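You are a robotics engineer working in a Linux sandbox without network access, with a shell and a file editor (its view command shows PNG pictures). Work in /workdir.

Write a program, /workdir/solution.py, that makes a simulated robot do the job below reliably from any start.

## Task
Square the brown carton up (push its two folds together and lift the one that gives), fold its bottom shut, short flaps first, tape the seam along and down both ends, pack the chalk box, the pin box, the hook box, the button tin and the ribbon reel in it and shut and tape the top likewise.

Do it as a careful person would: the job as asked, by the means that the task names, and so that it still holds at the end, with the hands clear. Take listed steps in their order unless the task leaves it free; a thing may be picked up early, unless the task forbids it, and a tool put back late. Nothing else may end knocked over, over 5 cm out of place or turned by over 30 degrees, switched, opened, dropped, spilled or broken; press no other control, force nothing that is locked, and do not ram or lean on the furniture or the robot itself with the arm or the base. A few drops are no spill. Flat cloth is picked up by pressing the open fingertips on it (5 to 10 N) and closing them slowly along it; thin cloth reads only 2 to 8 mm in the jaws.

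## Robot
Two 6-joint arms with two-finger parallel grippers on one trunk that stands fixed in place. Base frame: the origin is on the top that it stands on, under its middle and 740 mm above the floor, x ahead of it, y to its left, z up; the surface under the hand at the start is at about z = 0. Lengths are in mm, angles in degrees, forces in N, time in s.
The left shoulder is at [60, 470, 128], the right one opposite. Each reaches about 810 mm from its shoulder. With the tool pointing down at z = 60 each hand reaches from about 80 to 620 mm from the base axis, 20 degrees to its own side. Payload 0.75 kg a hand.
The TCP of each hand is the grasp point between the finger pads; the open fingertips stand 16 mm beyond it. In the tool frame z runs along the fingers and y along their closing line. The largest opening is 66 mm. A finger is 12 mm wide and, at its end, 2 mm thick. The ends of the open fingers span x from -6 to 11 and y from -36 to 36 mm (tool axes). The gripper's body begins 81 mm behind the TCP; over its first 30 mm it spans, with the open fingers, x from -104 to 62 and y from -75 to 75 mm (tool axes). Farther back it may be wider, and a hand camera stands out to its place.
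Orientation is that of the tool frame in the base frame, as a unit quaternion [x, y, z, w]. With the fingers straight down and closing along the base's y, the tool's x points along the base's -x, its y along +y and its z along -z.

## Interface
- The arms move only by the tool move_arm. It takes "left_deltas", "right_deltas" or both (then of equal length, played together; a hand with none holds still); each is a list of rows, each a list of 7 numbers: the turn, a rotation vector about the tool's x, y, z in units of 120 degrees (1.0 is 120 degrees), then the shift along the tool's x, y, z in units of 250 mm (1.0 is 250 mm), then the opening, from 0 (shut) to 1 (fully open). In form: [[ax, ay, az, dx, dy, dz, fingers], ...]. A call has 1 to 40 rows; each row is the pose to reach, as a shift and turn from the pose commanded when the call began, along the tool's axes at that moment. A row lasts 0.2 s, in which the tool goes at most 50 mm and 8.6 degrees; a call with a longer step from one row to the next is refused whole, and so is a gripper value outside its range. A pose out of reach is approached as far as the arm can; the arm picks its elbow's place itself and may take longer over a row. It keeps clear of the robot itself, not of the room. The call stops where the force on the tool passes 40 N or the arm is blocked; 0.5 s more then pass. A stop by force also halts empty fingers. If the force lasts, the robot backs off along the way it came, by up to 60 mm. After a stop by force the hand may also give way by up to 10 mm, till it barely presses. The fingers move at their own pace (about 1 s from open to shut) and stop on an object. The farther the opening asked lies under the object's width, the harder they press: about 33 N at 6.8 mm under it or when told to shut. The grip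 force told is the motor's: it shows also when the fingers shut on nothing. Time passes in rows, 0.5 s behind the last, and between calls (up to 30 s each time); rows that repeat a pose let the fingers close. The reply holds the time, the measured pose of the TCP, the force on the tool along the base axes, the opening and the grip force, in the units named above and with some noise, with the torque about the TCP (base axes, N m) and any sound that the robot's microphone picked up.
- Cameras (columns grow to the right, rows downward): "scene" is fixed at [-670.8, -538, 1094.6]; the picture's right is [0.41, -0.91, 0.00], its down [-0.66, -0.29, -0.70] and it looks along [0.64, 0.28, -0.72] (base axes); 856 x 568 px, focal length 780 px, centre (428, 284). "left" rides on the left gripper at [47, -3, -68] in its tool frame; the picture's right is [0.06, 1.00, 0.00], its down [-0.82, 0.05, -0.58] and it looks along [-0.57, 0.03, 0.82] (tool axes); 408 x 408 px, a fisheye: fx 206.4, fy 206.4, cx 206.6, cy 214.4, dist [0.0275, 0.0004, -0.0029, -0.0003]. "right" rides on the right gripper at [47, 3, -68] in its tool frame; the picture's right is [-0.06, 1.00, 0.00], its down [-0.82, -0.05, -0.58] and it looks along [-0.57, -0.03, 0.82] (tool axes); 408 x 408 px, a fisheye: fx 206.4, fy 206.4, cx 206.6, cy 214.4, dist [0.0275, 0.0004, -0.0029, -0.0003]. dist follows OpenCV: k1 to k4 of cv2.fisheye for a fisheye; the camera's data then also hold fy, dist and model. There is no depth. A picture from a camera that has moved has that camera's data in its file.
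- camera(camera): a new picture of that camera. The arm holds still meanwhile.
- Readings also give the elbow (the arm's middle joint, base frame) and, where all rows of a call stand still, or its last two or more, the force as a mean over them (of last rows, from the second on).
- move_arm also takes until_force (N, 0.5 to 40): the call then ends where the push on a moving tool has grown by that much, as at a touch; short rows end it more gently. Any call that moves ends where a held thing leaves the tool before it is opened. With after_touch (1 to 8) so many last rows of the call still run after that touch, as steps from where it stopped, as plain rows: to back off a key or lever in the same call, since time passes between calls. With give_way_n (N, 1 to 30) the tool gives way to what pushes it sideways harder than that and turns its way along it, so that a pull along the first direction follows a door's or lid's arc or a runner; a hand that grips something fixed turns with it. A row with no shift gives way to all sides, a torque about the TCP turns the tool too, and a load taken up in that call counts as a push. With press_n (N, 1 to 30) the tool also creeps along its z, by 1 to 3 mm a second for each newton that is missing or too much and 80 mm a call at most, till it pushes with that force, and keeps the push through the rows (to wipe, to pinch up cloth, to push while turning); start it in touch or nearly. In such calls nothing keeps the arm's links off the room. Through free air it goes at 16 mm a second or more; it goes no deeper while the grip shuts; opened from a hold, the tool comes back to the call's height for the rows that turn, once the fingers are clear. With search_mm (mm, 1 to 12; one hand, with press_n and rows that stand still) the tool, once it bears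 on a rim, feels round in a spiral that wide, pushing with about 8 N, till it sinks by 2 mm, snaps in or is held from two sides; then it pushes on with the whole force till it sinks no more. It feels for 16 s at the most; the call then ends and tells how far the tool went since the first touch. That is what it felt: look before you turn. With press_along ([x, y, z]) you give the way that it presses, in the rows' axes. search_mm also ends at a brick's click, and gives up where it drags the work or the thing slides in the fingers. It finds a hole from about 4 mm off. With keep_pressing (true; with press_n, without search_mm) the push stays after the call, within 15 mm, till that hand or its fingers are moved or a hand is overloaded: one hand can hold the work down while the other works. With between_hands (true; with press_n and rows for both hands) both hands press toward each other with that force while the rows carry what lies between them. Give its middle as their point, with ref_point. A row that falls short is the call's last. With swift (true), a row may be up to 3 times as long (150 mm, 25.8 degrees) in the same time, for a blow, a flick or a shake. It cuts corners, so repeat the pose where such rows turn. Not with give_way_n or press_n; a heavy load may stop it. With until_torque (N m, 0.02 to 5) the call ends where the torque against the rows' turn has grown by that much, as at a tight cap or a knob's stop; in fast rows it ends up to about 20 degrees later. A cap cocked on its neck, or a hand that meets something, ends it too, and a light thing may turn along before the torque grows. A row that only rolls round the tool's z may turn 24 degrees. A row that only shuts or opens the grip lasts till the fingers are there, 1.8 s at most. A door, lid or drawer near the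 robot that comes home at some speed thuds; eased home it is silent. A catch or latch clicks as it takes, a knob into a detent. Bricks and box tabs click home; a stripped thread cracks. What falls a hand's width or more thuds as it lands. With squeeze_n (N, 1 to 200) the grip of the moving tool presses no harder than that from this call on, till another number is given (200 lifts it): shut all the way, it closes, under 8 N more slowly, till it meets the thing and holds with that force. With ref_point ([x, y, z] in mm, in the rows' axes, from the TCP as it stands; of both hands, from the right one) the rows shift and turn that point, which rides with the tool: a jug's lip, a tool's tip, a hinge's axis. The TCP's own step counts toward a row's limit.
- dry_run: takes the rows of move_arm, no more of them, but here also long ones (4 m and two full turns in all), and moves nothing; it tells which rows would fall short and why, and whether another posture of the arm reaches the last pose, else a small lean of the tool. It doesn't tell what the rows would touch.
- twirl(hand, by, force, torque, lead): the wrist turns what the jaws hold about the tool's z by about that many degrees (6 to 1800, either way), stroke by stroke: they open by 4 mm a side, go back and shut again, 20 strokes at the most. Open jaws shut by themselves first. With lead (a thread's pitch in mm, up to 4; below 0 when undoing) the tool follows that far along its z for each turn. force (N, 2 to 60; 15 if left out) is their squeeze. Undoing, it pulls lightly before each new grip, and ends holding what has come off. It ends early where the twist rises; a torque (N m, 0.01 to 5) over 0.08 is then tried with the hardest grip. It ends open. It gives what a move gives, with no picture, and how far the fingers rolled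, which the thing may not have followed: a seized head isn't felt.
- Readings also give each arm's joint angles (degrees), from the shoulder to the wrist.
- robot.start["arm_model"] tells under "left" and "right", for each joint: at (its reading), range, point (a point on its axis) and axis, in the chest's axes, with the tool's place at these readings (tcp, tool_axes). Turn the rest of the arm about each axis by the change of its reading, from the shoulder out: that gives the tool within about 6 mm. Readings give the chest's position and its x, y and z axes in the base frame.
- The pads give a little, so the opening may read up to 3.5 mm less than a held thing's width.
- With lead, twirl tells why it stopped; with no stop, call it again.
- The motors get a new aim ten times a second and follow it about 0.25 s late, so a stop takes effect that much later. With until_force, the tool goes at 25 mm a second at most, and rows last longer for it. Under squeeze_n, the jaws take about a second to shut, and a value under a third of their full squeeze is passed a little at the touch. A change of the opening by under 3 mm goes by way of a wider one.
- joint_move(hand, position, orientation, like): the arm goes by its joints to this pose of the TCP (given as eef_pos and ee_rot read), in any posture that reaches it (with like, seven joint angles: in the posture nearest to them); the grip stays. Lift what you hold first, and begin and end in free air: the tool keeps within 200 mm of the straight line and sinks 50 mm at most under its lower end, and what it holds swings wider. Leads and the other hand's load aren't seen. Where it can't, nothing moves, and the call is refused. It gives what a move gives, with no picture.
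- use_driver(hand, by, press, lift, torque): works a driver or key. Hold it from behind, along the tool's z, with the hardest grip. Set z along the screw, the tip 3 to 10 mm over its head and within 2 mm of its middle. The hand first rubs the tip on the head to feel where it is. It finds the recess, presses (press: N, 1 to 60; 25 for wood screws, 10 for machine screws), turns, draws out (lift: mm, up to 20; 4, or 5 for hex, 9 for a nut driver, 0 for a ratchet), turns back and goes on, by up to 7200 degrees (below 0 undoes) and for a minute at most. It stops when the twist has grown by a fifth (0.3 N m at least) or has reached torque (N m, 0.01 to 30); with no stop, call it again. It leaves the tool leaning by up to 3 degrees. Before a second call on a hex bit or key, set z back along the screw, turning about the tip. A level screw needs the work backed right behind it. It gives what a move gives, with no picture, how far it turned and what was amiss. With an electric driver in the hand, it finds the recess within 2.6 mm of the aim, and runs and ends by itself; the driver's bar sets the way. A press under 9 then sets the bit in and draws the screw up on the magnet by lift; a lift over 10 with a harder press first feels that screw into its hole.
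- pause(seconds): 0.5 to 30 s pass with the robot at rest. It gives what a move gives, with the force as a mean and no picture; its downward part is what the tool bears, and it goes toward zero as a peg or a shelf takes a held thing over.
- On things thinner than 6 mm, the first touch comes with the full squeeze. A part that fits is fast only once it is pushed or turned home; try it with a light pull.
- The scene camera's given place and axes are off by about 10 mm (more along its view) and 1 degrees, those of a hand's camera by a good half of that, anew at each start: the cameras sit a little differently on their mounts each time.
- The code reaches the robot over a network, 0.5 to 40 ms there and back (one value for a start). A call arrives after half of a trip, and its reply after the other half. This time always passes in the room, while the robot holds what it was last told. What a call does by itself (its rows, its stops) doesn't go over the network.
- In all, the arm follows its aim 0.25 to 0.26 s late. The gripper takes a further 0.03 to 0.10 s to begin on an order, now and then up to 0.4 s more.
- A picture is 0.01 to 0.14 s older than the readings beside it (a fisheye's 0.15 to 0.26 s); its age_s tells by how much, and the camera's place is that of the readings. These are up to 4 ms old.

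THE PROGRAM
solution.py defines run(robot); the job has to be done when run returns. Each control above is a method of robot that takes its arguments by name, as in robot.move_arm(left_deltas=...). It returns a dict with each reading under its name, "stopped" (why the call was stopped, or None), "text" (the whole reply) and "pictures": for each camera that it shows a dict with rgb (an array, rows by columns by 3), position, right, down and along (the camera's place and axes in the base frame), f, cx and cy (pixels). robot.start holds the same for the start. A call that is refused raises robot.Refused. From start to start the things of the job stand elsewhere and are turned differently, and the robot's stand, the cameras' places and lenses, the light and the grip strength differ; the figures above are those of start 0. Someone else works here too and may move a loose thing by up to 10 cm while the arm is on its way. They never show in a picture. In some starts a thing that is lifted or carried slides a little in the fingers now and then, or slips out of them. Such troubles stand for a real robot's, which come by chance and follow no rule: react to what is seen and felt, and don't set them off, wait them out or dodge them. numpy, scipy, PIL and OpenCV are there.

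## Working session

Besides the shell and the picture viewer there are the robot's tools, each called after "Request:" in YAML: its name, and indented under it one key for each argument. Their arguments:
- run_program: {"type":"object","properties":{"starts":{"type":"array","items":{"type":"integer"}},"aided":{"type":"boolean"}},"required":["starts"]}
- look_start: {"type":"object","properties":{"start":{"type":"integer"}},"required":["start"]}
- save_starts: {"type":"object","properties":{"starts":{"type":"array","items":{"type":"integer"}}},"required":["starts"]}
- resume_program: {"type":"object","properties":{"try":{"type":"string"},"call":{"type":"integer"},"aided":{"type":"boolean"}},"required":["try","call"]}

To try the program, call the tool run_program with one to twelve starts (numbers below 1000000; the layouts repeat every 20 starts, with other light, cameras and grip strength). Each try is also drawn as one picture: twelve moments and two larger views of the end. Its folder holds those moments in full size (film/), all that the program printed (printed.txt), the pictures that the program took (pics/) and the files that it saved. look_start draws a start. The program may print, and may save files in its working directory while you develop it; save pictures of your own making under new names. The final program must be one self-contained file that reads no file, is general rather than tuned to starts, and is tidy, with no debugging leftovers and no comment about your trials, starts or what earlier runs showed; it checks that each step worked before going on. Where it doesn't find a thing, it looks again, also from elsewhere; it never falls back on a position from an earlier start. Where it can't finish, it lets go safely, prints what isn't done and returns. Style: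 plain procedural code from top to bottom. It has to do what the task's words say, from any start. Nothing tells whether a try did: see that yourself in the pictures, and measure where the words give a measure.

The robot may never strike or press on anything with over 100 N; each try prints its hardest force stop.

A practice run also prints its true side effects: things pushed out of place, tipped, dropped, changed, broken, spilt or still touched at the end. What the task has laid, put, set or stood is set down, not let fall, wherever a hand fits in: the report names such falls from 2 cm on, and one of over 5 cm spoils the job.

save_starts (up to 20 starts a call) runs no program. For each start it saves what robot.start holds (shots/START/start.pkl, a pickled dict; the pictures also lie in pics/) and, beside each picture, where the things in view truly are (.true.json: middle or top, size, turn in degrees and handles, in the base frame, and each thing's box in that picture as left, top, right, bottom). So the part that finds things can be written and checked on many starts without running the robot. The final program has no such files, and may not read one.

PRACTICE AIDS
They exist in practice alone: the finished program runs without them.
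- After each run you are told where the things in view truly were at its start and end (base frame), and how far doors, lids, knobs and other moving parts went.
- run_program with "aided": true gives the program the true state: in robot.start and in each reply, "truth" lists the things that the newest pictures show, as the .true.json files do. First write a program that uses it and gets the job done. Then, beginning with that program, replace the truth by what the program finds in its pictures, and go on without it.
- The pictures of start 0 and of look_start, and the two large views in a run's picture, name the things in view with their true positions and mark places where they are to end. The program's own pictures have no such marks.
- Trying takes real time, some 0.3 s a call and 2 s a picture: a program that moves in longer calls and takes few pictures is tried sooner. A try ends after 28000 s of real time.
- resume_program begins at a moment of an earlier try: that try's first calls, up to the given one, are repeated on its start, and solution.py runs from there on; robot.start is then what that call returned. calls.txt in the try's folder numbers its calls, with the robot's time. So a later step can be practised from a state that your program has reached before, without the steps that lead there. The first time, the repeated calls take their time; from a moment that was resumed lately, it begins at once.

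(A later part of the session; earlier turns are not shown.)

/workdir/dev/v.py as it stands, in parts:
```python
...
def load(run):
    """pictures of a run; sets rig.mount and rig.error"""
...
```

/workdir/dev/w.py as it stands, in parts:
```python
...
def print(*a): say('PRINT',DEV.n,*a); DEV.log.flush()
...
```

```bash
cd /workdir; sed -n 1,330p src/p2.py
```

```text
# ---------------------------------------------------------------- finding a shape in pictures

View = namedtuple('View', 'p R hand focal centre dist hsv shades hidden')
Paint = namedtuple('Paint', 'hue spread saturation pale', defaults=[False])
Fit = namedtuple('Fit', 'pose values match')


def view_of(shot, hand):
    """A hand camera's picture, white-balanced on its grey parts. The black robot hides what is behind it."""
    rgb = cv2.GaussianBlur(shot['rgb'].astype(np.float32), (0, 0), 0.7)
    top = rgb.max(axis=2)
    grey = rgb[(rgb.min(axis=2) > 0.78 * top) & (top > 70) & (top < 252)]
    white = np.median(grey, axis=0) if len(grey) > 500 else np.full(3, 150, np.float32)
    rgb *= 1 + (white.mean() / white - 1) * np.clip((258 - top[..., None]) / 20, 0, 1)
    light = rgb.mean(axis=2, keepdims=True)
    hsv = cv2.cvtColor(rgb, cv2.COLOR_RGB2HSV)
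    black = (top < 75) & (np.ptp(rgb, axis=2) < 9 + 0.2 * top)
    return View(*camera_pose(shot), hand, np.array([shot['f'], shot['fy']]), np.array([shot['cx'], shot['cy']]), shot['dist'], hsv,
                np.dstack([(rgb - light) / (light + 25), 0.6 * np.log(light + 25)]),
                cv2.morphologyEx(black.astype(np.float32), cv2.MORPH_OPEN, np.ones((5, 5))))


def corrected(view, error):
    """The camera where it truly stands, given the errors of its arm."""
    mount = rig.mount[view.hand]
    R = view.R @ mount.R.T
    tool = bent(view.hand, Pose(view.p - R @ mount.p, R), error[:6])
    return view._replace(p=local(tool, *(mount.p + error[9:])), R=tool.R @ turn_by(error[6:9]) @ mount.R)


def fisheye(view, angle):
    return angle * np.polyval([*view.dist[::-1], 1], angle ** 2)


def project(view, points):
    ray = (points - view.p) @ view.R
    aside = np.hypot(ray[..., 0], ray[..., 1]) + 1e-9
    return view.centre + view.focal * ray[..., :2] * (fisheye(view, np.arctan2(aside, ray[..., 2])) / aside)[..., None]


def improved(misfit, change, doubt, weight, blur):
    """One robust least-squares step for unknowns that are each doubted by so much. Also returns the misfit that remains."""
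    gaps = misfit(change)
    slopes = np.array([(misfit(change + nudged) - gaps) * 100 for nudged in np.diag(doubt / 100)]).T
    step = np.zeros(len(doubt))
    for _ in range(6):
        trust = weight / (1 + ((gaps + slopes @ step) / blur) ** 2) ** 2 / max(1, blur / 2) ** 2
        step = -np.linalg.solve(slopes.T * trust @ slopes + np.eye(len(doubt)), slopes.T * trust @ gaps + change / doubt)
    return change + step * doubt, gaps + slopes @ step


def sample(image, pixels, outside=0.):
    flat = pixels.reshape(-1, pixels.shape[-2], 2).astype(np.float32)
    parts = [cv2.remap(image, flat[first:first + 30000], None, cv2.INTER_LINEAR, borderValue=outside)
             for first in range(0, len(flat), 30000)]
    return np.concatenate(parts).reshape(pixels.shape[:-1] + image.shape[2:])


def painted(view, paint):
    """1 where a picture has that colour, 0 where it has another and 0.5 where it is hidden."""
    hue, saturation = view.hsv[..., 0], view.hsv[..., 1]
    share = (np.clip((paint.spread - np.abs(wrapped(hue - paint.hue))) / 4 + 0.5, 0, 1)
             * np.clip(3 * saturation / paint.saturation - 2, 0, 1))
    if paint.pale:
        share = np.maximum(share, np.clip(3 - saturation / 0.06, 0, 1))
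    return np.where(view.hidden > 0, 0.5, share).astype(np.float32)


def rim_points(faces):
    """Points along the sides of convex faces, and the step from each to the next."""
    points, steps = [], []
    for face in faces:
        count = 40 // len(face)
        sides = np.roll(face, -1, axis=0) - face
        points.append((face + sides * (np.arange(count)[:, None, None] + 0.5) / count).reshape(-1, 3))
        steps.append(np.tile(sides / count, (count, 1)))
    return np.vstack(points), np.vstack(steps)


def first_hit(faces, eye, points):
    """How far towards each point a line of sight meets the nearest face: 1 at the point, infinite for none."""
    nearest = np.full(len(points), np.inf)
    for face in faces:
        normal = np.cross(face[1] - face[0], face[2] - face[1])
        share = (face[0] - eye) @ normal / ((points - eye) @ normal + 1e-9)
        inward = np.cross(normal, np.roll(face, -1, axis=0) - face)
        inside = ((eye + share[:, None] * (points - eye)) @ inward.T >= (face * inward).sum(axis=1)).all(axis=1)
        nearest = np.where(inside & (share > 0), np.minimum(nearest, share), nearest)
    return nearest


def rims_from(eye, faces):
    """The rim points; across each a unit vector, outwards on the silhouette; which are visible, and which on the silhouette."""
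    points, steps = rim_points(faces)
    across = np.cross(steps, points - eye)
    across /= np.linalg.norm(across, axis=1, keepdims=True) + 1e-9
    distance = np.linalg.norm(points - eye, axis=1)
    visible = first_hit(faces, eye, points) > 1 - 4 / distance
    ahead, behind = (np.isfinite(first_hit(faces, eye, points + across * side * distance[:, None] / 150)) for side in (1, -1))
    return points, np.where(ahead[:, None], -across, across), visible, visible & (ahead != behind)


def posed(pose, faces):
    return [pose.p + np.asarray(face, float) @ pose.R.T for face in faces]


def search(views, faces, paint, near, reach, swivel, step=10):
    """Tries level shifts and turns of a pose for that colour inside the shape's silhouette and another outside."""
    offsets = np.arange(-reach, reach + 1, step)
    shifts = np.array([[x, y, 0.] for x in offsets for y in offsets])
    probes = []
    for view in views:
        points, outwards, _, silhouette = rims_from(view.p, posed(near, faces))
        points, outwards = points[silhouette], outwards[silhouette]
        inner = np.vstack([points - outwards * step * 0.8, (points + points.mean(axis=0)) / 2])
        probes.append((view, cv2.GaussianBlur(painted(view, paint), (0, 0), 2), inner - near.p, points + outwards * step - near.p))
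    best = (-np.inf, near)
    for angle in np.arange(-swivel, swivel + 1, 6):
        R = turn(Z, angle)
        score = np.mean([sign * sample(mask, project(view, near.p + shifts[:, None] + part @ R.T), 0.5).mean(axis=1)
                         for view, mask, inner, outer in probes for sign, part in ((2, inner), (-2, outer))], axis=0)
        if score.max() > best[0]:
            best = (score.max(), Pose(near.p + shifts[score.argmax()], R @ near.R))
    return best[1]


def edges_near(view, mask, faces, blur):
    """For each rim point: the pixel of the likeliest edge across it, that direction, the edge's strength, and its weight."""
    points, across, visible, silhouette = rims_from(view.p, faces)
    pixels = project(view, points)
    along = project(view, points + rim_points(faces)[1] * 0.1) - pixels
    spacing = np.linalg.norm(along, axis=1, keepdims=True) + 1e-9
    normal = along[:, ::-1] * [1, -1] / spacing
    normal *= np.sign(((project(view, points + across) - pixels) * normal).sum(axis=1, keepdims=True))
    offsets = np.arange(-2.5 * blur - 3, 2.5 * blur + 3.1, 0.5)
    lines = pixels[:, None] + normal[:, None] * offsets[:, None]
    shades, colour = sample(view.shades, lines), sample(mask, lines)
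    strength = np.linalg.norm(shades[:, 8:-4] - shades[:, 4:-8], axis=2)
    strength = strength / (strength + 0.1)
    strength[silhouette] *= np.clip(0.4 + 0.8 * (colour[:, :-12] - colour[:, 12:]), 0.1, 1.2)[silhouette]
    hidden = cv2.dilate(sample(view.hidden, lines, 1.), np.ones((1, 13)))[:, 6:-6]
    score = strength * (hidden < 0.3) * np.exp(-0.5 * (offsets[6:-6] / blur) ** 2)
    peak = (strength >= cv2.dilate(strength, np.ones((1, 5)))) * score
    best = peak.argmax(axis=1)
    weight = (silhouette if blur > 5 else visible) * (hidden[:, hidden.shape[1] // 2] < 0.3) * np.minimum(1, 2 * spacing[:, 0])
    rows = np.arange(len(points))
    return lines[rows, best + 6], normal, peak[rows, best], weight


def refine(views, shape, paint, near, values=(), doubt=(), blurs=(9, 6, 4, 3, 2, 1.5, 1.5)):
    """Lays a shape's rims on the pictures' edges by its level pose and its own values. The match is the share that fits."""
    def state(change):
        return Pose(near.p + level(change), turn(Z, change[2]) @ near.R), np.add(values, change[3:])

    def faces(change):
        pose, own = state(change)
        return posed(pose, shape(*own))

    def misfit(change):
        points = rim_points(faces(change))[0]
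        return ((np.concatenate([project(view, points) for view in views]) - targets) * normals).sum(axis=1)

    masks = [painted(view, paint) for view in views]
    change = np.zeros(3 + len(values))
    for blur in blurs:
        found = [edges_near(view, mask, faces(change), blur) for view, mask in zip(views, masks)]
        targets, normals, strength, weight = map(np.concatenate, zip(*found))
        change, gaps = improved(misfit, change, np.array([40., 40., 20., *doubt]), weight * strength, blur)
    return Fit(*state(change), weight @ ((strength > 0.2) & (np.abs(gaps) < 1.5)) / (weight.sum() + 5))


def colour_patch(views, paint, near, reach):
    """The middle of the best lone patch of a colour, about as big as a fist, on the level of a point."""
    offsets = np.arange(-reach - 80, reach + 81, 4.)
    grid = near + X * offsets[:, None, None] + Y * offsets[None, :, None]
    shares = np.array([sample(painted(view, paint), project(view, grid), 0.5) for view in views])
    share = (shares * (shares != 0.5)).sum(axis=0) / ((shares != 0.5).sum(axis=0) + 0.2)
    score = (cv2.GaussianBlur(share, (0, 0), 4) - 1.5 * cv2.GaussianBlur(share, (0, 0), 10))[20:-20, 20:-20]
    return grid[20:-20, 20:-20][np.unravel_index(score.argmax(), score.shape)]


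# ---------------------------------------------------------------- measuring the arms' errors

# joint angles from which the hand cameras see the bench and the room, with the wrists turned every way
SURVEY = [(5, 5, 60, 35, 110, 20), (20, -10, 75, 25, 100, 45), (30, -15, 90, 40, 70, 60), (40, 10, 60, 0, 118, 140),
          (45, 15, 50, 20, 118, 70), (50, -10, 80, 0, 90, 0), (55, -10, 90, -40, 65, -30), (55, -5, 70, -30, 100, -70),
          (60, 10, 60, 10, 112, -40), (35, 5, 55, -20, 115, -40)]
ARM_DOUBT = np.array([0.7, 0.5, 0.5, 2.3, 1.8, 2., 0.5, 0.5, 0.5, 4., 4., 7.])


def look(hand):
    reply = rig.robot.camera(camera=hand)
    listen(reply)
    return corrected(view_of(reply['pictures'][hand], hand), rig.error[hand])


def landmarks(view):
    """The picture's distinctive spots: their directions in the camera's axes and their descriptions."""
    grey = np.clip((view.shades[..., 3] - 1.95) * 175, 0, 255).astype(np.uint8)
    clear = (cv2.dilate(view.hidden, np.ones((7, 7))) == 0).astype(np.uint8)
    spots, marks = cv2.SIFT_create(700, contrastThreshold=0.02, enable_precise_upscale=True).detectAndCompute(grey, clear)
    flat = (np.array([spot.pt for spot in spots]) - view.centre) / view.focal
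    radius, angles = np.linalg.norm(flat, axis=1) + 1e-9, np.linspace(0, 1.6, 400)
    angle = np.interp(radius, fisheye(view, angles), angles)
    rays = np.column_stack([flat * (np.sin(angle) / radius)[:, None], np.cos(angle)])
    return rays, np.sqrt(marks / marks.sum(axis=1, keepdims=True))


def shared_landmarks(views):
    """For each spot that shows in two pictures: the numbers of the pictures, and its direction in each."""
    found = [landmarks(view) for view in views]
    pairs, directions = [], []
    for i, j in combinations(range(len(views)), 2):
        (rays, marks), (other_rays, other_marks) = found[i], found[j]
        one, other, baseline = rays @ views[i].R.T, other_rays @ views[j].R.T, unit(views[j].p - views[i].p)
        plane = np.cross(baseline, one)
        may_meet = ((np.abs(plane @ other.T) < 0.2 * np.linalg.norm(plane, axis=1, keepdims=True))
                    & ((one @ baseline)[:, None] > other @ baseline - 0.2) & (one @ other.T > 0))
        unlike = np.sqrt(np.abs(2 - 2 * may_meet * (marks @ other_marks.T)))
        best, (least, second) = unlike.argmin(axis=1), np.partition(unlike, 1, axis=1)[:, :2].T
        sure = (least < np.minimum(0.75 * second, 0.45)) & (unlike.argmin(axis=0)[best] == np.arange(len(best)))
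        pairs += [(i, j)] * sure.sum()
        directions += zip(rays[sure], other_rays[best[sure]])
    return np.array(pairs), np.array(directions)


def arm_errors(views):
    """The errors under which the lines of sight to shared spots meet, and how many of them then do."""
    pairs, directions = shared_landmarks(views)

    def misfit(change):
        cameras = [corrected(view, change[:12] if view.hand == LEFT else change[12:]) for view in views]
        places, axes = np.array([camera.p for camera in cameras])[pairs], np.array([camera.R for camera in cameras])[pairs]
        rays = np.einsum('nvij,nvj->nvi', axes, directions)
        planes = np.cross((places[:, 1] - places[:, 0])[:, None], rays)
        return views[0].focal[0] * (planes[:, 0] * rays[:, 1]).sum(axis=1) / np.linalg.norm(planes, axis=(1, 2))

    change = np.zeros(24)
    for blur in (20, 12, 8, 5, 3, 2, 1.5, 1, 0.7, 0.7):
        change, gaps = improved(misfit, change, np.tile(ARM_DOUBT, 2), 0.6, blur)
    return {LEFT: change[:12], RIGHT: change[12:]}, np.abs(gaps) < 1


def calibrate():
    """Finds the errors of the joints and camera mounts from a look round."""
    nudge(RIGHT, Z * (345 - rig.aim[RIGHT].p[2]))
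    views = []
    for change in (0, [-4, 0, 0, 5, -8, -15]):
        for q in SURVEY:
            swing(**{hand: pose_for(hand, np.add(q, change)) for hand in SHOULDER}, hold=2)
            views += [look(hand) for hand in SHOULDER]
        errors, met = arm_errors(views)
        if met.sum() > 1000 and met.mean() > 0.5:
            rig.error = errors
            rig.aim = {hand: bent(hand, pose, errors[hand][:6]) for hand, pose in rig.aim.items()}
            return
    raise Trouble('the pictures do not tell where the hands truly are')


# ---------------------------------------------------------------- the things

HALF_LENGTH, HALF_WIDTH, FLAP = 114., 79., 75.  # the carton from outside
BOTTOM_UP, UPRIGHT = 121., 48.  # height of the walls' middle
SHORT_CREASE, LONG_CREASE, LID = 41.5, 45.5, 49.  # above the walls' middle
UP, SHUT = (0, 0, 0, 0), (88, 88, 92, 92)  # angles of the left, right, far and near flap
FLAP_STATES = [UP, (-40, -40, 0, 0), (-40, -40, 45, 45), (-40, -40, 92, 92), (50, 50, 92, 92), SHUT]
BOARD = np.array([135., 100., 12.])  # half length, half width, height
GUN_HEIGHT = 29.
GUN_GRIP = 50.  # ahead of the handle's middle; a drooping gun then comes to rest with its handle under the hand's bracket
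HUB, ROLLER = np.array([131., 26.5, 0.]), np.array([236., -34., GUN_HEIGHT])  # from the middle of the gun's handle
GUN_PLATE = np.array([[57., -14., 1.], [240., -35., 1.], [161., 42., 1.], [57., 42., 1.]])
BROWN, RED, GUN_COLOURS = Paint(33, 14, 0.2), Paint(0, 15, 0.25), Paint(18, 30, 0.6)
Item = namedtuple('Item', 'length width height round paint')
ITEMS = {'chalk box': Item(62., 55., 28., False, Paint(52, 10, 0.2)),
         'button tin': Item(56., 56., 28., True, RED),
         'hook box': Item(60., 45., 25., False, Paint(145, 30, 0.15)),
         'ribbon reel': Item(56., 56., 28., True, Paint(318, 28, 0.17, pale=True)),
         'pin box': Item(66., 42., 22., False, Paint(215, 25, 0.2))}


def oblong(first, last, half_width, *heights):
    return [np.array([[first, -half_width, z], [last, -half_width, z], [last, half_width, z], [first, half_width, z]])
            for z in heights]


def disc(centre, radius, *heights):
    return [np.array([[centre[0] + radius * cos(angle), centre[1] + radius * sin(angle), z] for angle in range(0, 360, 18)])
            for z in heights]


def board_shape():
    return oblong(-BOARD[0], BOARD[0], BOARD[1], 0, BOARD[2])


def item_shape(size):
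    if size.round:
        return disc(Z, size.width / 2, 0, size.height)
    return oblong(-size.length / 2, size.length / 2, size.width / 2, 0, size.height)


def gun_shape(neck=70):
    """The red hub and handle, then the roll of tape."""
    return disc(HUB, 37.3, 54.3) + oblong(-60, neck, 11, 20, 38) + disc(HUB, 53.5, 4, 54)


def sleeve_shape(angle):
    """The carton lying on a long wall, its short walls at an angle to it."""
    lean = 150 * np.array([cos(angle), 0, sin(angle)]) + Z * 4
    ends = np.array([[-112., 0, 2], [112., 0, 2]])
    ring = [ends[0], ends[1], ends[1] + lean, ends[0] + lean, ends[0]]
    return [np.array([one - Y * 119, other - Y * 119, other + Y * 119, one + Y * 119]) for one, other in zip(ring, ring[1:])]


def carton_shape(middle, shear, left, right, far, near):
    """The standing carton with its upper flaps at these angles: 0 is upright and 90 shut."""
    across = np.array([sin(shear), cos(shear), 0])
    faces = []
    for out, along, crease, angle in ((across * 78, X * 113, LONG_CREASE, left), (-across * 78, X * 113, LONG_CREASE, right),
                                      (X * 113, across * 78, SHORT_CREASE, far), (-X * 113, across * 78, SHORT_CREASE, near)):
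        top, inwards = out + Z * (middle + crease + 1), -unit(out - unit(along) * (out @ unit(along)))
        faces.append(np.array([out - along, out + along, top + along, top - along]))
        tip, along = top + (FLAP + 1) * (Z * cos(angle) + inwards * sin(angle)), along - unit(along) * 4
        faces.append(np.array([top - along, top + along, tip + along, tip - along]))
    return faces


def fit_board(views, near, reach, swivel):
    return refine(views, board_shape, BROWN, search(views, board_shape(), BROWN, near, reach, swivel))
```

```bash
cd /workdir; sed -n 330,481p src/p2.py; sed -n 520,563p src/p2.py
```

```text
def refine_item(views, name, near):
    return refine(views, lambda: item_shape(ITEMS[name]), ITEMS[name].paint, near, blurs=(5, 4, 3, 2, 1.5, 1.5))


def fit_item(views, name, near, reach):
    """Finds it by its colour, which its sides may lack in the shade."""
    size = ITEMS[name]
    shape, colour = item_shape(size), size.paint._replace(pale=False)
    starts = [Pose(colour_patch(views, colour, near.p + Z * size.height, reach) - Z * size.height, near.R)]
    if not size.round:
        found = [search(views, faces, colour, starts[0], 16, 90, 4) for faces in (shape, shape[1:])]
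        starts = [Pose(pose.p, turn(Z, angle) @ pose.R) for pose in found for angle in (0, 90)]
    return max((refine_item(views, name, pose) for pose in starts), key=lambda fit: fit.match)


def fit_sleeve(views, near, reach, swivel, angles):
    starts = {angle: search(views, sleeve_shape(angle), BROWN, near, reach, swivel) for angle in angles}
    return max((refine(views, sleeve_shape, BROWN, pose, [angle], [angle / 8]) for angle, pose in starts.items()),
               key=lambda fit: fit.match)


def fit_carton(views, near, reach, swivel, middle, flaps):
    def shape(*values):
        return carton_shape(middle, *values)

    shears = (0, -12, 12) if flaps[2] < 45 else (0,)
    starts = {shear: search(views, shape(shear, *flaps), BROWN, near, reach, swivel) for shear in shears}
    return max((refine(views, shape, BROWN, pose, [shear, *flaps], [4, 10, 10, 10, 10]) for shear, pose in starts.items()),
               key=lambda fit: fit.match)


def flap_angle(views, fit, middle, flap):
    """A flap's fitted angle, or quite another if its free rims clearly lie on edges only there."""
    masks, rims = [painted(view, BROWN) for view in views], 80 * flap + 40 + np.flatnonzero(np.arange(40) % 4)

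    def support(angle):
        faces = posed(fit.pose, carton_shape(middle, *np.where(np.arange(5) == flap + 1, angle, fit.values)))
        strength, weight = np.hstack([np.array(edges_near(view, mask, faces, 1.5)[2:])[:, rims] for view, mask in zip(views, masks)])
        return (strength @ weight + 2) / (weight.sum() + 8)

    fitted = fit.values[flap + 1]
    if support(fitted) > 0.43:
        return fitted
    other = max(range(-66, 130, 3), key=support)
    return other if support(other) > max(0.42, support(fitted) + 0.13) else fitted


def fit_gun(views, near, reach, swivel):
    """It should lie hub up. After a fall it may lie on its hub, with its steel plate hiding all of the roll but one side."""
    def share(paint, pose, face):
        return sample(painted(views[0], paint), project(views[0], *posed(pose, face))).mean()

    def with_handle(fit):
        return fit._replace(match=fit.match - 0.4 * (1 - share(RED, fit.pose, [np.linspace([-50, 0, 30], [40, 0, 30], 10)])))

    hub = placed(*local(near, *HUB)[:2], yaw_of(near))
    for window in (1.5 * reach, min(180, 3 * swivel), 10), (12, 6, 4):
        hub = search(views, [face - HUB for face in gun_shape()[:3]], RED, hub, *window)
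    fits = [with_handle(refine(views, gun_shape, RED, shifted(hub, -hub.R @ HUB), blurs=(4, 3, 3, 2, 2, 1.5, 1.5)))]
    if fits[0].match < 0.6:
        faces, plate = [GUN_PLATE] + oblong(-60, 57, 11, 22, 46) + disc(HUB, 53.5, 4, 54), GUN_COLOURS._replace(saturation=0.35)
        handle = search(views, oblong(-60, 57, 11, 34), RED, placed(*near.p[:2], yaw_of(near)), 1.5 * reach, min(90, 2 * swivel), 7)
        for angle in (0, 180):
            fit = refine(views, lambda: faces, GUN_COLOURS, Pose(handle.p + Z * 56, turn(Z, angle) @ handle.R @ turn(X, 180)))
            roll, steel = share(plate, fit.pose, disc(HUB + Y * 34, 12, 4)), share(plate, fit.pose, disc(HUB - Y * 14, 18, 1))
            fits.append(with_handle(fit._replace(match=fit.match + 0.3 * (roll - 2 * steel) - 0.1)))
    return max(fits, key=lambda fit: fit.match)


def gun_grasp(gun):
    ahead = gun.R[:, 0]
    return Pose(local(gun, GUN_GRIP, 0, GUN_HEIGHT), slanted(ahead, 39, ahead))


def fit_grip(view, tool):
    """The held gun's pose in the tool's frame. It may have drooped round the fingertips, or slid between them."""
    lying = placed(0, 0, 0)
    grasp = gun_grasp(lying)

    def drooped(angle, rise):
        return Pose(grasp.p + Z * rise - turn(Y, angle) @ grasp.p, turn(Y, angle))

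    view = view._replace(**chained(grasp, inverse(tool), view)._asdict())
    best = max((refine([view], lambda *own: posed(drooped(*own), gun_shape(100)), GUN_COLOURS, lying, [angle, 0], [8, 4],
                       (20, 14, 9, 6, 4, 3, 2, 2)) for angle in (0, 7, 14)), key=lambda fit: fit.match)
    return best._replace(pose=chained(inverse(grasp), best.pose, drooped(*best.values)))


# ---------------------------------------------------------------- looking

def viewpoint(hand, target, distance, slant, aside=0, camera_side=None):
    """A tool pose that looks at a point, slanted away from the shoulder as near to the wish as the arm allows, and from aside."""
    back = unit(level(SHOULDER[hand] - target))
    ahead = np.cross(Z, back) * MIRROR[hand]
    poses = []
    for change in sorted(range(-40, 41, 5), key=abs):
        R = pointing(-Z - back * tan(slant + change) - ahead * tan(aside), back if camera_side is None else camera_side)
        poses.append(Pose(target - R[:, 2] * distance, R))
    return max(poses, key=lambda pose: min(joint_room(hand, pose), 9))


def look_from(**poses):
    for hand in poses:
        rig.opening[hand] = FULL_OPENING
    swing(**poses, hold=2)
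    return [look(hand) for hand in poses]


def see(name, take, fit, near, sure=True):
    """Fits a thing to pictures taken of its likely place. Where it isn't there, it searches widely and looks from elsewhere."""
    for aside in (0, 10, -8, 16, 4):
        views = take(near, aside)
        found = fit(views, near, 40, 18) if sure else None
        if not sure or found.match < 0.65:
            wide = fit(views, near, 150, 60 if sure else 90)
            found = wide if not sure or wide.match > found.match + 0.1 else found
        if found.match > 0.5 and apart(found.pose, near)[0] < 70:
            return found, views
        if found.match > 0.4:
            near, sure = found.pose, True
    raise Trouble(f'the {name} is not to be seen')


def look_down_on(place, aside, distance=300):
    """Two pictures by the left hand, as a shiny top may glare in one."""
    return (look_from(left=viewpoint(LEFT, place.p, distance, -10, aside))
            + look_from(left=viewpoint(LEFT, place.p, distance, 10, aside + 15, X + Y)))


def on_board(board, point):
    return (np.abs((point - board.p) @ board.R)[:2] < BOARD[:2]).all()


def item_fitter(name, board):
    def fit(views, place, reach, swivel=0):
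        item = fit_item(views, name, Pose(level(place.p) + Z * BOARD[2], place.R), reach)
        return item if on_board(board, item.pose.p) else fit_item(views, name, shifted(item.pose, -Z * BOARD[2]), 20)
    return fit


def see_item(name, near, board):
    return see(name, lambda place, aside: look_down_on(place, aside, 220), item_fitter(name, board), near)[0].pose


def moved(view, items):
    """Those of the items that a picture clearly shows elsewhere, with their new poses."""
    fits = {name: fit_item([view], name, item, 100) for name, item in items.items()}
    return {name: fit.pose for name, fit in fits.items() if fit.match > 0.55 and apart(fit.pose, items[name])[0] > 15
            and fit.match > refine_item([view], name, items[name]).match + 0.2}


def see_taped(near, middle, hands=(LEFT, RIGHT)):
    """The shut carton, and whether tape shows all along its seam, in a fuller colour than the flaps beside it."""
    def shape(shear):
        walls = carton_shape(middle, shear, *SHUT)[::2]
        return walls + oblong(-113, 113, 78, middle + LID - 2) + oblong(-113, 113, 24, middle + LID - 1)

    def fit(views, *where):
        return refine(views, shape, BROWN, search(views, shape(0), BROWN, *where), [0], [4])

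    def fullness(view, offsets):
        spots = np.array([[local(found.pose, a, b, middle + LID) for b in offsets] for a in range(-95, 96, 19)])
        return sample(view.hsv[..., 1], project(view, spots)).mean(axis=1)

    found, views = see('carton', look_at_carton(middle, hands), fit, near)
    contrast = np.max([fullness(view, (-8, 0, 8)) - fullness(view, (-52, -44, 44, 52)) for view in views], axis=0)
    return found.pose, contrast.min() > 0.05


def see_gun(near, sure=True):
    def take(place, aside):
        return look_from(right=viewpoint(RIGHT, local(place, 100), 270, 0, aside))

    return see('tape gun', take, fit_gun, near, sure)[0].pose


def see_grip(known=None):
    """The held gun's pose in the tool's frame."""
    for _ in range(3):
        found = fit_grip(look(RIGHT), pose_of(RIGHT))
        if found.match > 0.42:
            return found.pose
        if known and width_of(RIGHT) > 15:
            return known
        nudge(RIGHT, Z * 15, hold=2)
    raise Trouble('the tape gun is not in the hand')


def lies_in(box, name):
    """Whether an item's colour shows inside the carton."""
    view, = look_from(left=Pose(local(box, 0, 10, 215), slanted(-box.R[:, 1], 8, box.R[:, 1])))
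    grid = box.p + np.array([[x, y, 55] for x in range(-104, 105, 4) for y in range(-72, 73, 4)]) @ box.R.T
    return (sample(painted(view, ITEMS[name].paint._replace(pale=False)), project(view, grid)) > 0.7).sum() > 12
```

```bash
cd /workdir; sed -n 120,200p dev/w.py; grep -n "B [0-9]" runs/078_start210/log.txt | tail -60 | awk '{print $1,$2,$3,$5,$7,$9, $12,$13,$14}' | awk 'NR%4==0'; grep PRINT runs/078_start210/log.txt
```

```text
def fit_grip(view,tool):
    f=_fit_grip(view,tool)
    try:
        G=chained(tool,f.pose); t=seen_now(1)['red tape gun']
        note(f'  {DEV.n} grip m{f.match:.2f} val',_I(f.values),'roller',_I(local(f.pose,*ROLLER)),'err',_I(local(G,94,17,29)-t['centre']),'roller err',_I(local(G,*ROLLER)-gun_now(seen_now(1),-G.R[:,2])[0]))
    except Exception as x: note('no grip truth',repr(x))
    return f
_see_carton=see_carton
def see_carton(*a,**k):
    r=_see_carton(*a,**k); note('  flaps',_I(r[1])); return r
_see_taped=see_taped
def see_taped(*a,**k):
    r=_see_taped(*a,**k); note('covered',r[1])
    if DEV.taped: DEV.taped=False; end_views(r[0],a[1])
    return r
_tape_seam=tape_seam
def tape_seam(*a):
    r=_tape_seam(*a); DEV.taped=True; note('whole',r); return r
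_calibrate=calibrate
def calibrate():
    _calibrate(); note('cal',*[np.round(e,1).tolist() for e in rig.error.values()]); save_rig()
def save_rig(): pickle.dump(({h:tuple(m) for h,m in rig.mount.items()},rig.error),open('rig.pkl','wb'))
def resume(run,n):
    """state of the program after call n of an earlier run"""
    m,rig.error=pickle.load(open(f'/workdir/runs/{run}/rig.pkl','rb')); rig.mount={h:Pose(*v) for h,v in m.items()}; save_rig()
    c=[c for c in pickle.load(open(f'/workdir/runs/{run}/calls.pkl','rb')) if c['n']<=n][-1]
    rig.aim={h:Pose(*v) for h,v in c['aim'].items()}; rig.opening=c['opening']; DEV.n=n; rig.taken={h:Pose(*v) for h,v in c.get('taken',{}).items()}; rig.gun_home=c.get('home') and Pose(*c['home'])
_lies_in=lies_in
def lies_in(box,name):
    r=_lies_in(box,name); t=seen_now(1).get(name); q=None if t is None else (np.array(t['centre'])-box.p)@box.R
    true=q is not None and abs(q[0])<110 and abs(q[1])<75
    (note if r==true else say)(f'  {DEV.n} lies_in {name} {r} true {true}',None if q is None else _I(q),None if t is None else t.get('yaw'),t and t.get('foot_top_z'))
    return true if DEV.fix and rig.robot.start.get('truth') else r
def _wrap(name,loud):
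    fn=globals()[name]
    def w(*a,**k):
        DEV.label.append(name+(':'+a[0].split()[0] if a and isinstance(a[0],str) and a[0] in ITEMS else '')); n0=DEV.n
        try: r=fn(*a,**k)
        finally: lab=DEV.label.pop()
        if loud>1: scene(lab)
        if loud: note(f"{n0+1}-{DEV.n} {lab} t{rig.reading['time_s']:.0f}",cstate(DEV.truth))
        return r
    globals()[name]=w
for _n in 'calibrate drag slide see_goods see_sleeve see_carton see_taped see_gun see_grip see_item squeeze_folds lift_fold bring_sleeve slide_board take_gun put_back fetch_gun stow_gun gun_in_place pick end_views withdraw lies_in'.split():
    if _n in globals(): _wrap(_n,0)
for _n in 'open_sleeve overbend push_past_pole stand_on_top fold_short_flaps spread_long_flaps bring_to_work fold_long_flaps hold_long_flaps tape_seam turn_over slide_carton place'.split():
    if _n in globals(): _wrap(_n,2)
_run=run
def run(robot):
    try:
        if 'trial' in globals():
            spy=Spy(robot); spy.start=dict(robot.start); spy.start['pictures']={**{h:dict(right=X,down=Y,along=Z,position=Z) for h in SHOULDER},**robot.start.get('pictures',{})}
            connect(spy); DEV.truth={t['name']:t for t in robot.start.get('truth',[])}; trial()
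        else: _run(Spy(robot))
    except BaseException: say('CRASH',traceback.format_exc()[-900:])
    finally:
        pickle.dump([dict(e,pic=dict(e['pic'],rgb=cv2.imencode('.webp',np.ascontiguousarray(e['pic']['rgb']),[cv2.IMWRITE_WEBP_QUALITY,101])[1])) for e in DEV.pics[20*('trial' not in globals()):]],open('pics.pkl','wb')); pickle.dump(DEV.fits,open('fits.pkl','wb')); pickle.dump(DEV.calls,open('calls.pkl','wb')); DEV.log.close()
915:730 drag t1142 145,265,29 0,0,3 -1,0,14 B 141,270 163
919:734 drag t1146 145,269,94 2,-2,69 0,0,-1 B 141,270 163
929:741 drag t1155 144,266,100 -1,1,-8 0,0,2 B 141,270 163
933:745 drag t1160 144,265,29 0,0,0 0,1,12 B 141,270 163
937:749 drag t1163 144,265,29 1,-4,3 0,-4,17 B 141,270 163
945:755 slide_board t1173 147,264,108 -88,10,-178 0,-2,0 B 141,270 163
951:760 drag t1179 145,264,29 0,-1,-19 0,-2,4 B 141,270 163
955:764 drag t1182 145,264,29 0,-3,4 1,-5,13 B 141,270 163
960:769 see_goods t1189 238,251,282 63,53,-7 2,-3,1 B 141,270 163
969:775 drag t1200 145,264,46 1,-1,-5 0,0,2 B 141,270 163
973:779 drag t1205 145,261,30 1,-4,6 0,-2,6 B 141,267 163
982:785 slide_board t1218 146,264,107 -81,37,-182 1,-2,1 B 141,267 163
988:790 drag t1224 145,263,29 0,1,-18 0,-1,6 B 141,267 163
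992:794 drag t1226 145,265,29 1,-2,4 1,-7,11 B 141,267 163
997:799 see_goods t1234 237,253,282 61,54,-8 2,-2,1 B 141,267 163
>> PRINT 624 Setback: the board does not slide to its place.
>> PRINT 713 Setback: the board does not slide to its place.
>> PRINT 800 Stopped: the board does not slide to its place. Not done: packing it, shutting and taping its top, sliding the board back to its place, putting the tape gun back.
```

```bash
cd /workdir; for s in 205 206; do echo == $s; grep -E '>> (!|PRINT)' runs/078_start$s/log.txt | cut -c1-160; done; for s in 200 201 202 203 205 206 208 209 210 211 213 219; do echo -n "$s: "; grep -cE '>> !.*force on the tool' runs/078_start$s/log.txt; done
```

```text
== 205
>> !570 slide_board/slide/drag stopped in row 2 (left hand): the force on the tool passed its limit at 40 N (the readings are from after the stop); the commande
== 206
>> !468 slide_board/slide/drag stopped in row 2 (left hand): the force on the tool passed its limit at 40 N (the readings are from after the stop); the commande
200: 0
201: 0
202: 0
203: 0
205: 1
206: 1
208: 0
209: 0
210: 2
211: 0
213: 0
219: 0
```

```bash
cd /workdir; f(){ awk -v a=$2 -v b=$3 '($1>=a && $1<=b && $1!=">>")' runs/$1/log.txt | sed 's/ in [-0-9,]* yaw.*=[0-9]*//; s/ c [-0-9,]* yaw.*=[0-9]*//' | cut -c1-110; }; f 078_start205 560 574; echo; f 078_start206 456 472; echo; grep -E '>> !' runs/078_start210/log.txt | cut -c1-60
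```

```text
560 see_goods t942 l 221,240,288 e 72,31,-8 F -2,1,-2 w66 |-57  
561 see_goods cam left-57 
562 slide_board t950 l 132,259,110 e -89,23,-176 F 1,-2,0 w62 | B 130,262 170  
563 slide_board cam left 
564 drag t952 l 131,258,103 e 0,2,-4 F 0,0,1 w62 | B 130,262 170  
565 drag t953 l 131,257,53 e 0,1,-44 F 0,0,1 w62 | B 130,262 170  
566 drag t954 l 131,257,46 e 0,1,-8 F -1,0,1 w62 | B 130,262 170  
567 drag t956 l 132,254,30 e 0,-2,-18 F 1,-2,4 w62 | B 130,262 170 STOP stopped in row 11 (left hand): the for
568 drag t957 l 132,254,30 e 0,0,0 F 0,-1,11 w62 | B 130,262 170  
569 drag t958 l 132,254,30 e 1,-2,3 F 2,0,13 w62 | B 130,262 170  
570 drag t959 l 133,252,30 e 2,-3,5 F 0,-1,7 w62 | B 132,260 170 STOP stopped in row 2 (left hand): the force 
571 drag t960 l 133,254,94 e 0,2,65 F 0,-1,-1 w62 | B 132,260 170  
572 see_goods t965 l 179,176,294 e 46,-76,195 F -1,1,-2 w66 | B 132,260 170  
573 slide_board/see_goods cam left 
574 see_goods t969 l 243,229,286 e 64,52,-10 F 1,-2,1 w66 | B 132,260 170-57  

456 see_goods t747 l 242,255,293 e 43,257,78 F 2,-3,1 w66 |-58  
457 see_goods cam left-58 
458 see_goods t751 l 297,307,281 e 57,53,-15 F -2,1,-1 w66 |-58  
459 see_goods cam left-58 
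460 slide_board t756 l 210,293,104 e -88,-11,-182 F 2,-2,0 w62 | B 213,293 85  
461 slide_board cam left 
462 drag t758 l 210,293,98 e 1,-2,-10 F 1,0,2 w62 | B 213,293 85  
463 drag t759 l 211,293,49 e 2,-1,-49 F 1,-1,1 w62 | B 213,293 85  
464 drag t760 l 208,295,46 e -3,2,-3 F -2,1,0 w62 | B 213,293 85  
465 drag t762 l 209,293,28 e 0,-1,-20 F 1,0,3 w62 | B 213,293 85 STOP stopped in row 11 (left hand): the force
466 drag t763 l 209,293,28 e 0,0,0 F 0,-1,10 w62 | B 213,293 85  
467 drag t764 l 209,293,28 e 0,-1,3 F -2,1,16 w62 | B 213,293 85  
468 drag t765 l 209,292,28 e 0,-3,5 F 0,0,5 w62 | B 213,292 85 STOP stopped in row 2 (left hand): the force on
469 drag t766 l 208,294,92 e -1,2,64 F 0,0,-2 w62 | B 213,292 85  
470 see_goods t769 l 235,214,294 e 26,-78,196 F -1,2,-2 w66 | B 213,292 85-58  
471 slide_board/see_goods cam left-58 
472 see_goods t772 l 284,277,286 e 50,65,-10 F 2,-3,1 w66 | B 213,292 85-58  

>> !619 slide_board/slide/drag stopped in row 2 (left hand):
>> !779 slide_board/slide/drag stopped in row 2 (left hand):
```

```bash
cd /workdir; cat > dev/dr.py <<'E'
import pickle,glob,numpy as np
for d in sorted(glob.glob('runs/078_start*')):
    C=pickle.load(open(d+'/calls.pkl','rb')); seq=[]; prev=None
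    for c in C:
        if c['label'].endswith('slide_board/slide/drag'):
            seq.append(c)
        elif seq:
            P=np.array([s['read']['left_eef_pos'] for s in seq]); F=np.array([s['read']['left_contact_force'] for s in seq]); 
            k=[i for i,s in enumerate(seq) if s['read']['stopped']]
            if k:
                i=k[0]; sh=np.array([60,470.]); r0=np.linalg.norm(P[i,:2]-sh); r1=np.linalg.norm(P[-2,:2]-sh)
                print(d[-3:],f'r {r0:.0f}->{r1:.0f}',' '.join(f'{f[2]:.0f}/{np.linalg.norm(f[:2]):.0f}' for f in F[i+1:-1]),'STOP'*(len(k)>1 and '40 N' in seq[k[-1]]['read']['stopped']))
            seq=[]
E
OMP_NUM_THREADS=1 python3 dev/dr.py | cut -c1-130
```

```text
200 r 506->234 13/3 15/3 11/9 16/8 16/8 16/9 17/9 14/8 16/8 16/7 14/8 13/8 21/9 14/7 16/10 
200 r 237->225 10/2 19/3 7/6 16/7 16/8 
200 r 246->234 8/1 24/4 8/5 12/7 21/4 
200 r 236->235 11/4 20/6 14/3 13/7 19/9 
200 r 228->271 5/1 23/6 23/9 10/7 15/8 13/6 
201 r 472->208 9/5 19/6 12/8 14/8 14/8 15/7 14/9 15/7 15/8 15/7 12/8 13/7 15/8 20/6 
201 r 213->259 4/1 20/4 20/8 18/8 13/6 19/9 
201 r 259->474 10/4 21/6 20/8 13/7 18/9 16/9 15/7 16/7 16/9 16/7 14/8 16/9 16/7 
202 r 438->241 12/1 18/3 12/7 16/6 13/7 15/7 17/7 15/7 15/8 15/8 12/6 16/7 16/6 
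202 r 206->216 9/1 17/2 18/7 22/8 12/5 15/5 
202 r 230->433 15/1 13/1 22/9 16/7 18/8 14/8 14/8 18/9 14/7 18/8 13/6 18/7 11/2 19/5 
203 r 508->223 6/1 19/3 14/9 14/8 16/8 15/8 15/8 14/8 14/8 14/8 14/7 10/7 11/7 17/4 17/2 
203 r 233->511 11/1 16/4 20/9 15/6 18/8 15/7 15/7 18/9 14/7 18/9 14/8 18/9 14/8 15/7 16/7 
205 r 513->212 13/3 15/3 12/8 12/8 14/9 17/8 15/8 15/8 13/7 14/7 18/9 11/6 13/7 18/4 23/3 
205 r 226->228 11/1 13/2 7/1 STOP
205 r 225->264 9/1 18/4 18/8 18/7 16/7 14/5 
205 r 264->513 10/4 18/6 21/9 16/6 16/8 15/7 12/7 20/9 16/7 16/8 15/9 14/8 16/8 16/5 
206 r 474->241 12/4 14/3 14/7 14/8 14/8 15/8 17/7 14/7 14/8 16/8 14/8 14/7 15/7 19/4 
206 r 244->234 8/1 20/6 8/6 12/7 18/7 
206 r 238->239 10/1 16/2 5/1 STOP
206 r 240->268 8/2 18/3 27/10 15/5 17/8 13/7 
206 r 268->476 12/1 18/2 18/8 15/7 17/8 19/7 12/7 20/9 13/7 18/9 15/8 15/9 14/6 
208 r 444->279 13/0 16/1 16/1 12/7 16/7 12/7 16/7 16/7 13/7 20/4 16/2 
208 r 252->289 10/2 17/3 25/9 9/4 20/9 16/8 
208 r 284->238 10/2 17/2 11/5 12/7 14/6 18/6 
208 r 241->402 12/2 14/5 21/8 19/6 12/6 19/8 12/7 20/8 13/6 19/6 17/3 14/3 
209 r 277->206 10/4 18/4 9/7 14/8 13/8 16/8 18/8 
209 r 240->263 8/2 19/6 19/8 16/9 17/9 
209 r 226->274 8/3 24/8 21/10 13/7 18/7 15/7 
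210 r 486->207 12/2 17/3 11/7 15/7 14/7 16/8 12/8 15/8 15/6 14/8 17/8 14/7 11/5 17/4 
210 r 240->229 11/0 16/2 12/5 15/6 14/6 
210 r 234->209 13/1 14/2 12/6 13/7 16/9 
210 r 222->214 10/4 17/3 14/7 14/6 16/7 
210 r 215->215 13/1 18/2 16/5 15/6 16/6 
210 r 216->216 15/2 14/2 14/6 12/5 18/5 
210 r 216->216 10/3 17/3 17/3 12/5 17/6 
210 r 217->231 9/3 16/0 25/9 9/1 STOP
210 r 232->216 8/4 22/1 10/6 14/7 16/8 
210 r 218->215 10/1 17/2 13/6 16/7 17/7 
210 r 217->216 14/2 14/4 18/1 12/3 17/3 
210 r 216->216 8/0 18/4 18/2 14/4 14/6 
210 r 217->217 6/1 12/1 19/1 16/4 14/6 
210 r 216->216 13/1 14/1 16/1 16/3 14/5 
210 r 216->216 12/1 21/4 15/2 11/6 17/4 
210 r 217->215 13/2 18/0 13/2 13/5 12/6 
210 r 216->220 8/0 17/2 6/2 STOP
210 r 219->216 13/0 18/2 9/5 11/7 17/6 
211 r 361->236 12/1 13/1 13/8 16/7 10/6 16/8 15/7 15/7 18/7 
211 r 252->239 13/5 17/6 10/6 16/8 15/8 
211 r 247->240 11/4 17/6 8/5 17/6 16/7 
211 r 247->274 10/2 18/6 21/10 13/7 19/8 17/9 
211 r 273->360 9/1 21/5 20/9 14/7 21/9 10/5 18/8 
213 r 459->198 10/3 16/6 14/7 14/8 15/8 14/8 16/8 15/7 16/8 17/9 13/7 14/9 13/8 16/8 
213 r 210->257 9/1 19/1 22/10 15/7 15/8 19/7 
213 r 254->459 9/3 20/6 21/8 12/6 19/8 13/7 18/8 14/9 17/8 15/7 16/6 17/8 
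219 r 438->239 11/2 17/5 13/8 14/8 16/8 14/8 17/8 15/7 14/7 12/6 18/5 15/6 
219 r 251->242 12/4 18/6 11/6 13/6 17/8 
219 r 252->241 13/1 17/2 13/7 14/8 16/8 
219 r 239->274 17/7 16/7 14/6 12/6 14/5 17/6 
219 r 271->432 13/3 18/4 17/7 16/7 16/7 11/6 20/9 15/7 15/7 18/1 
```

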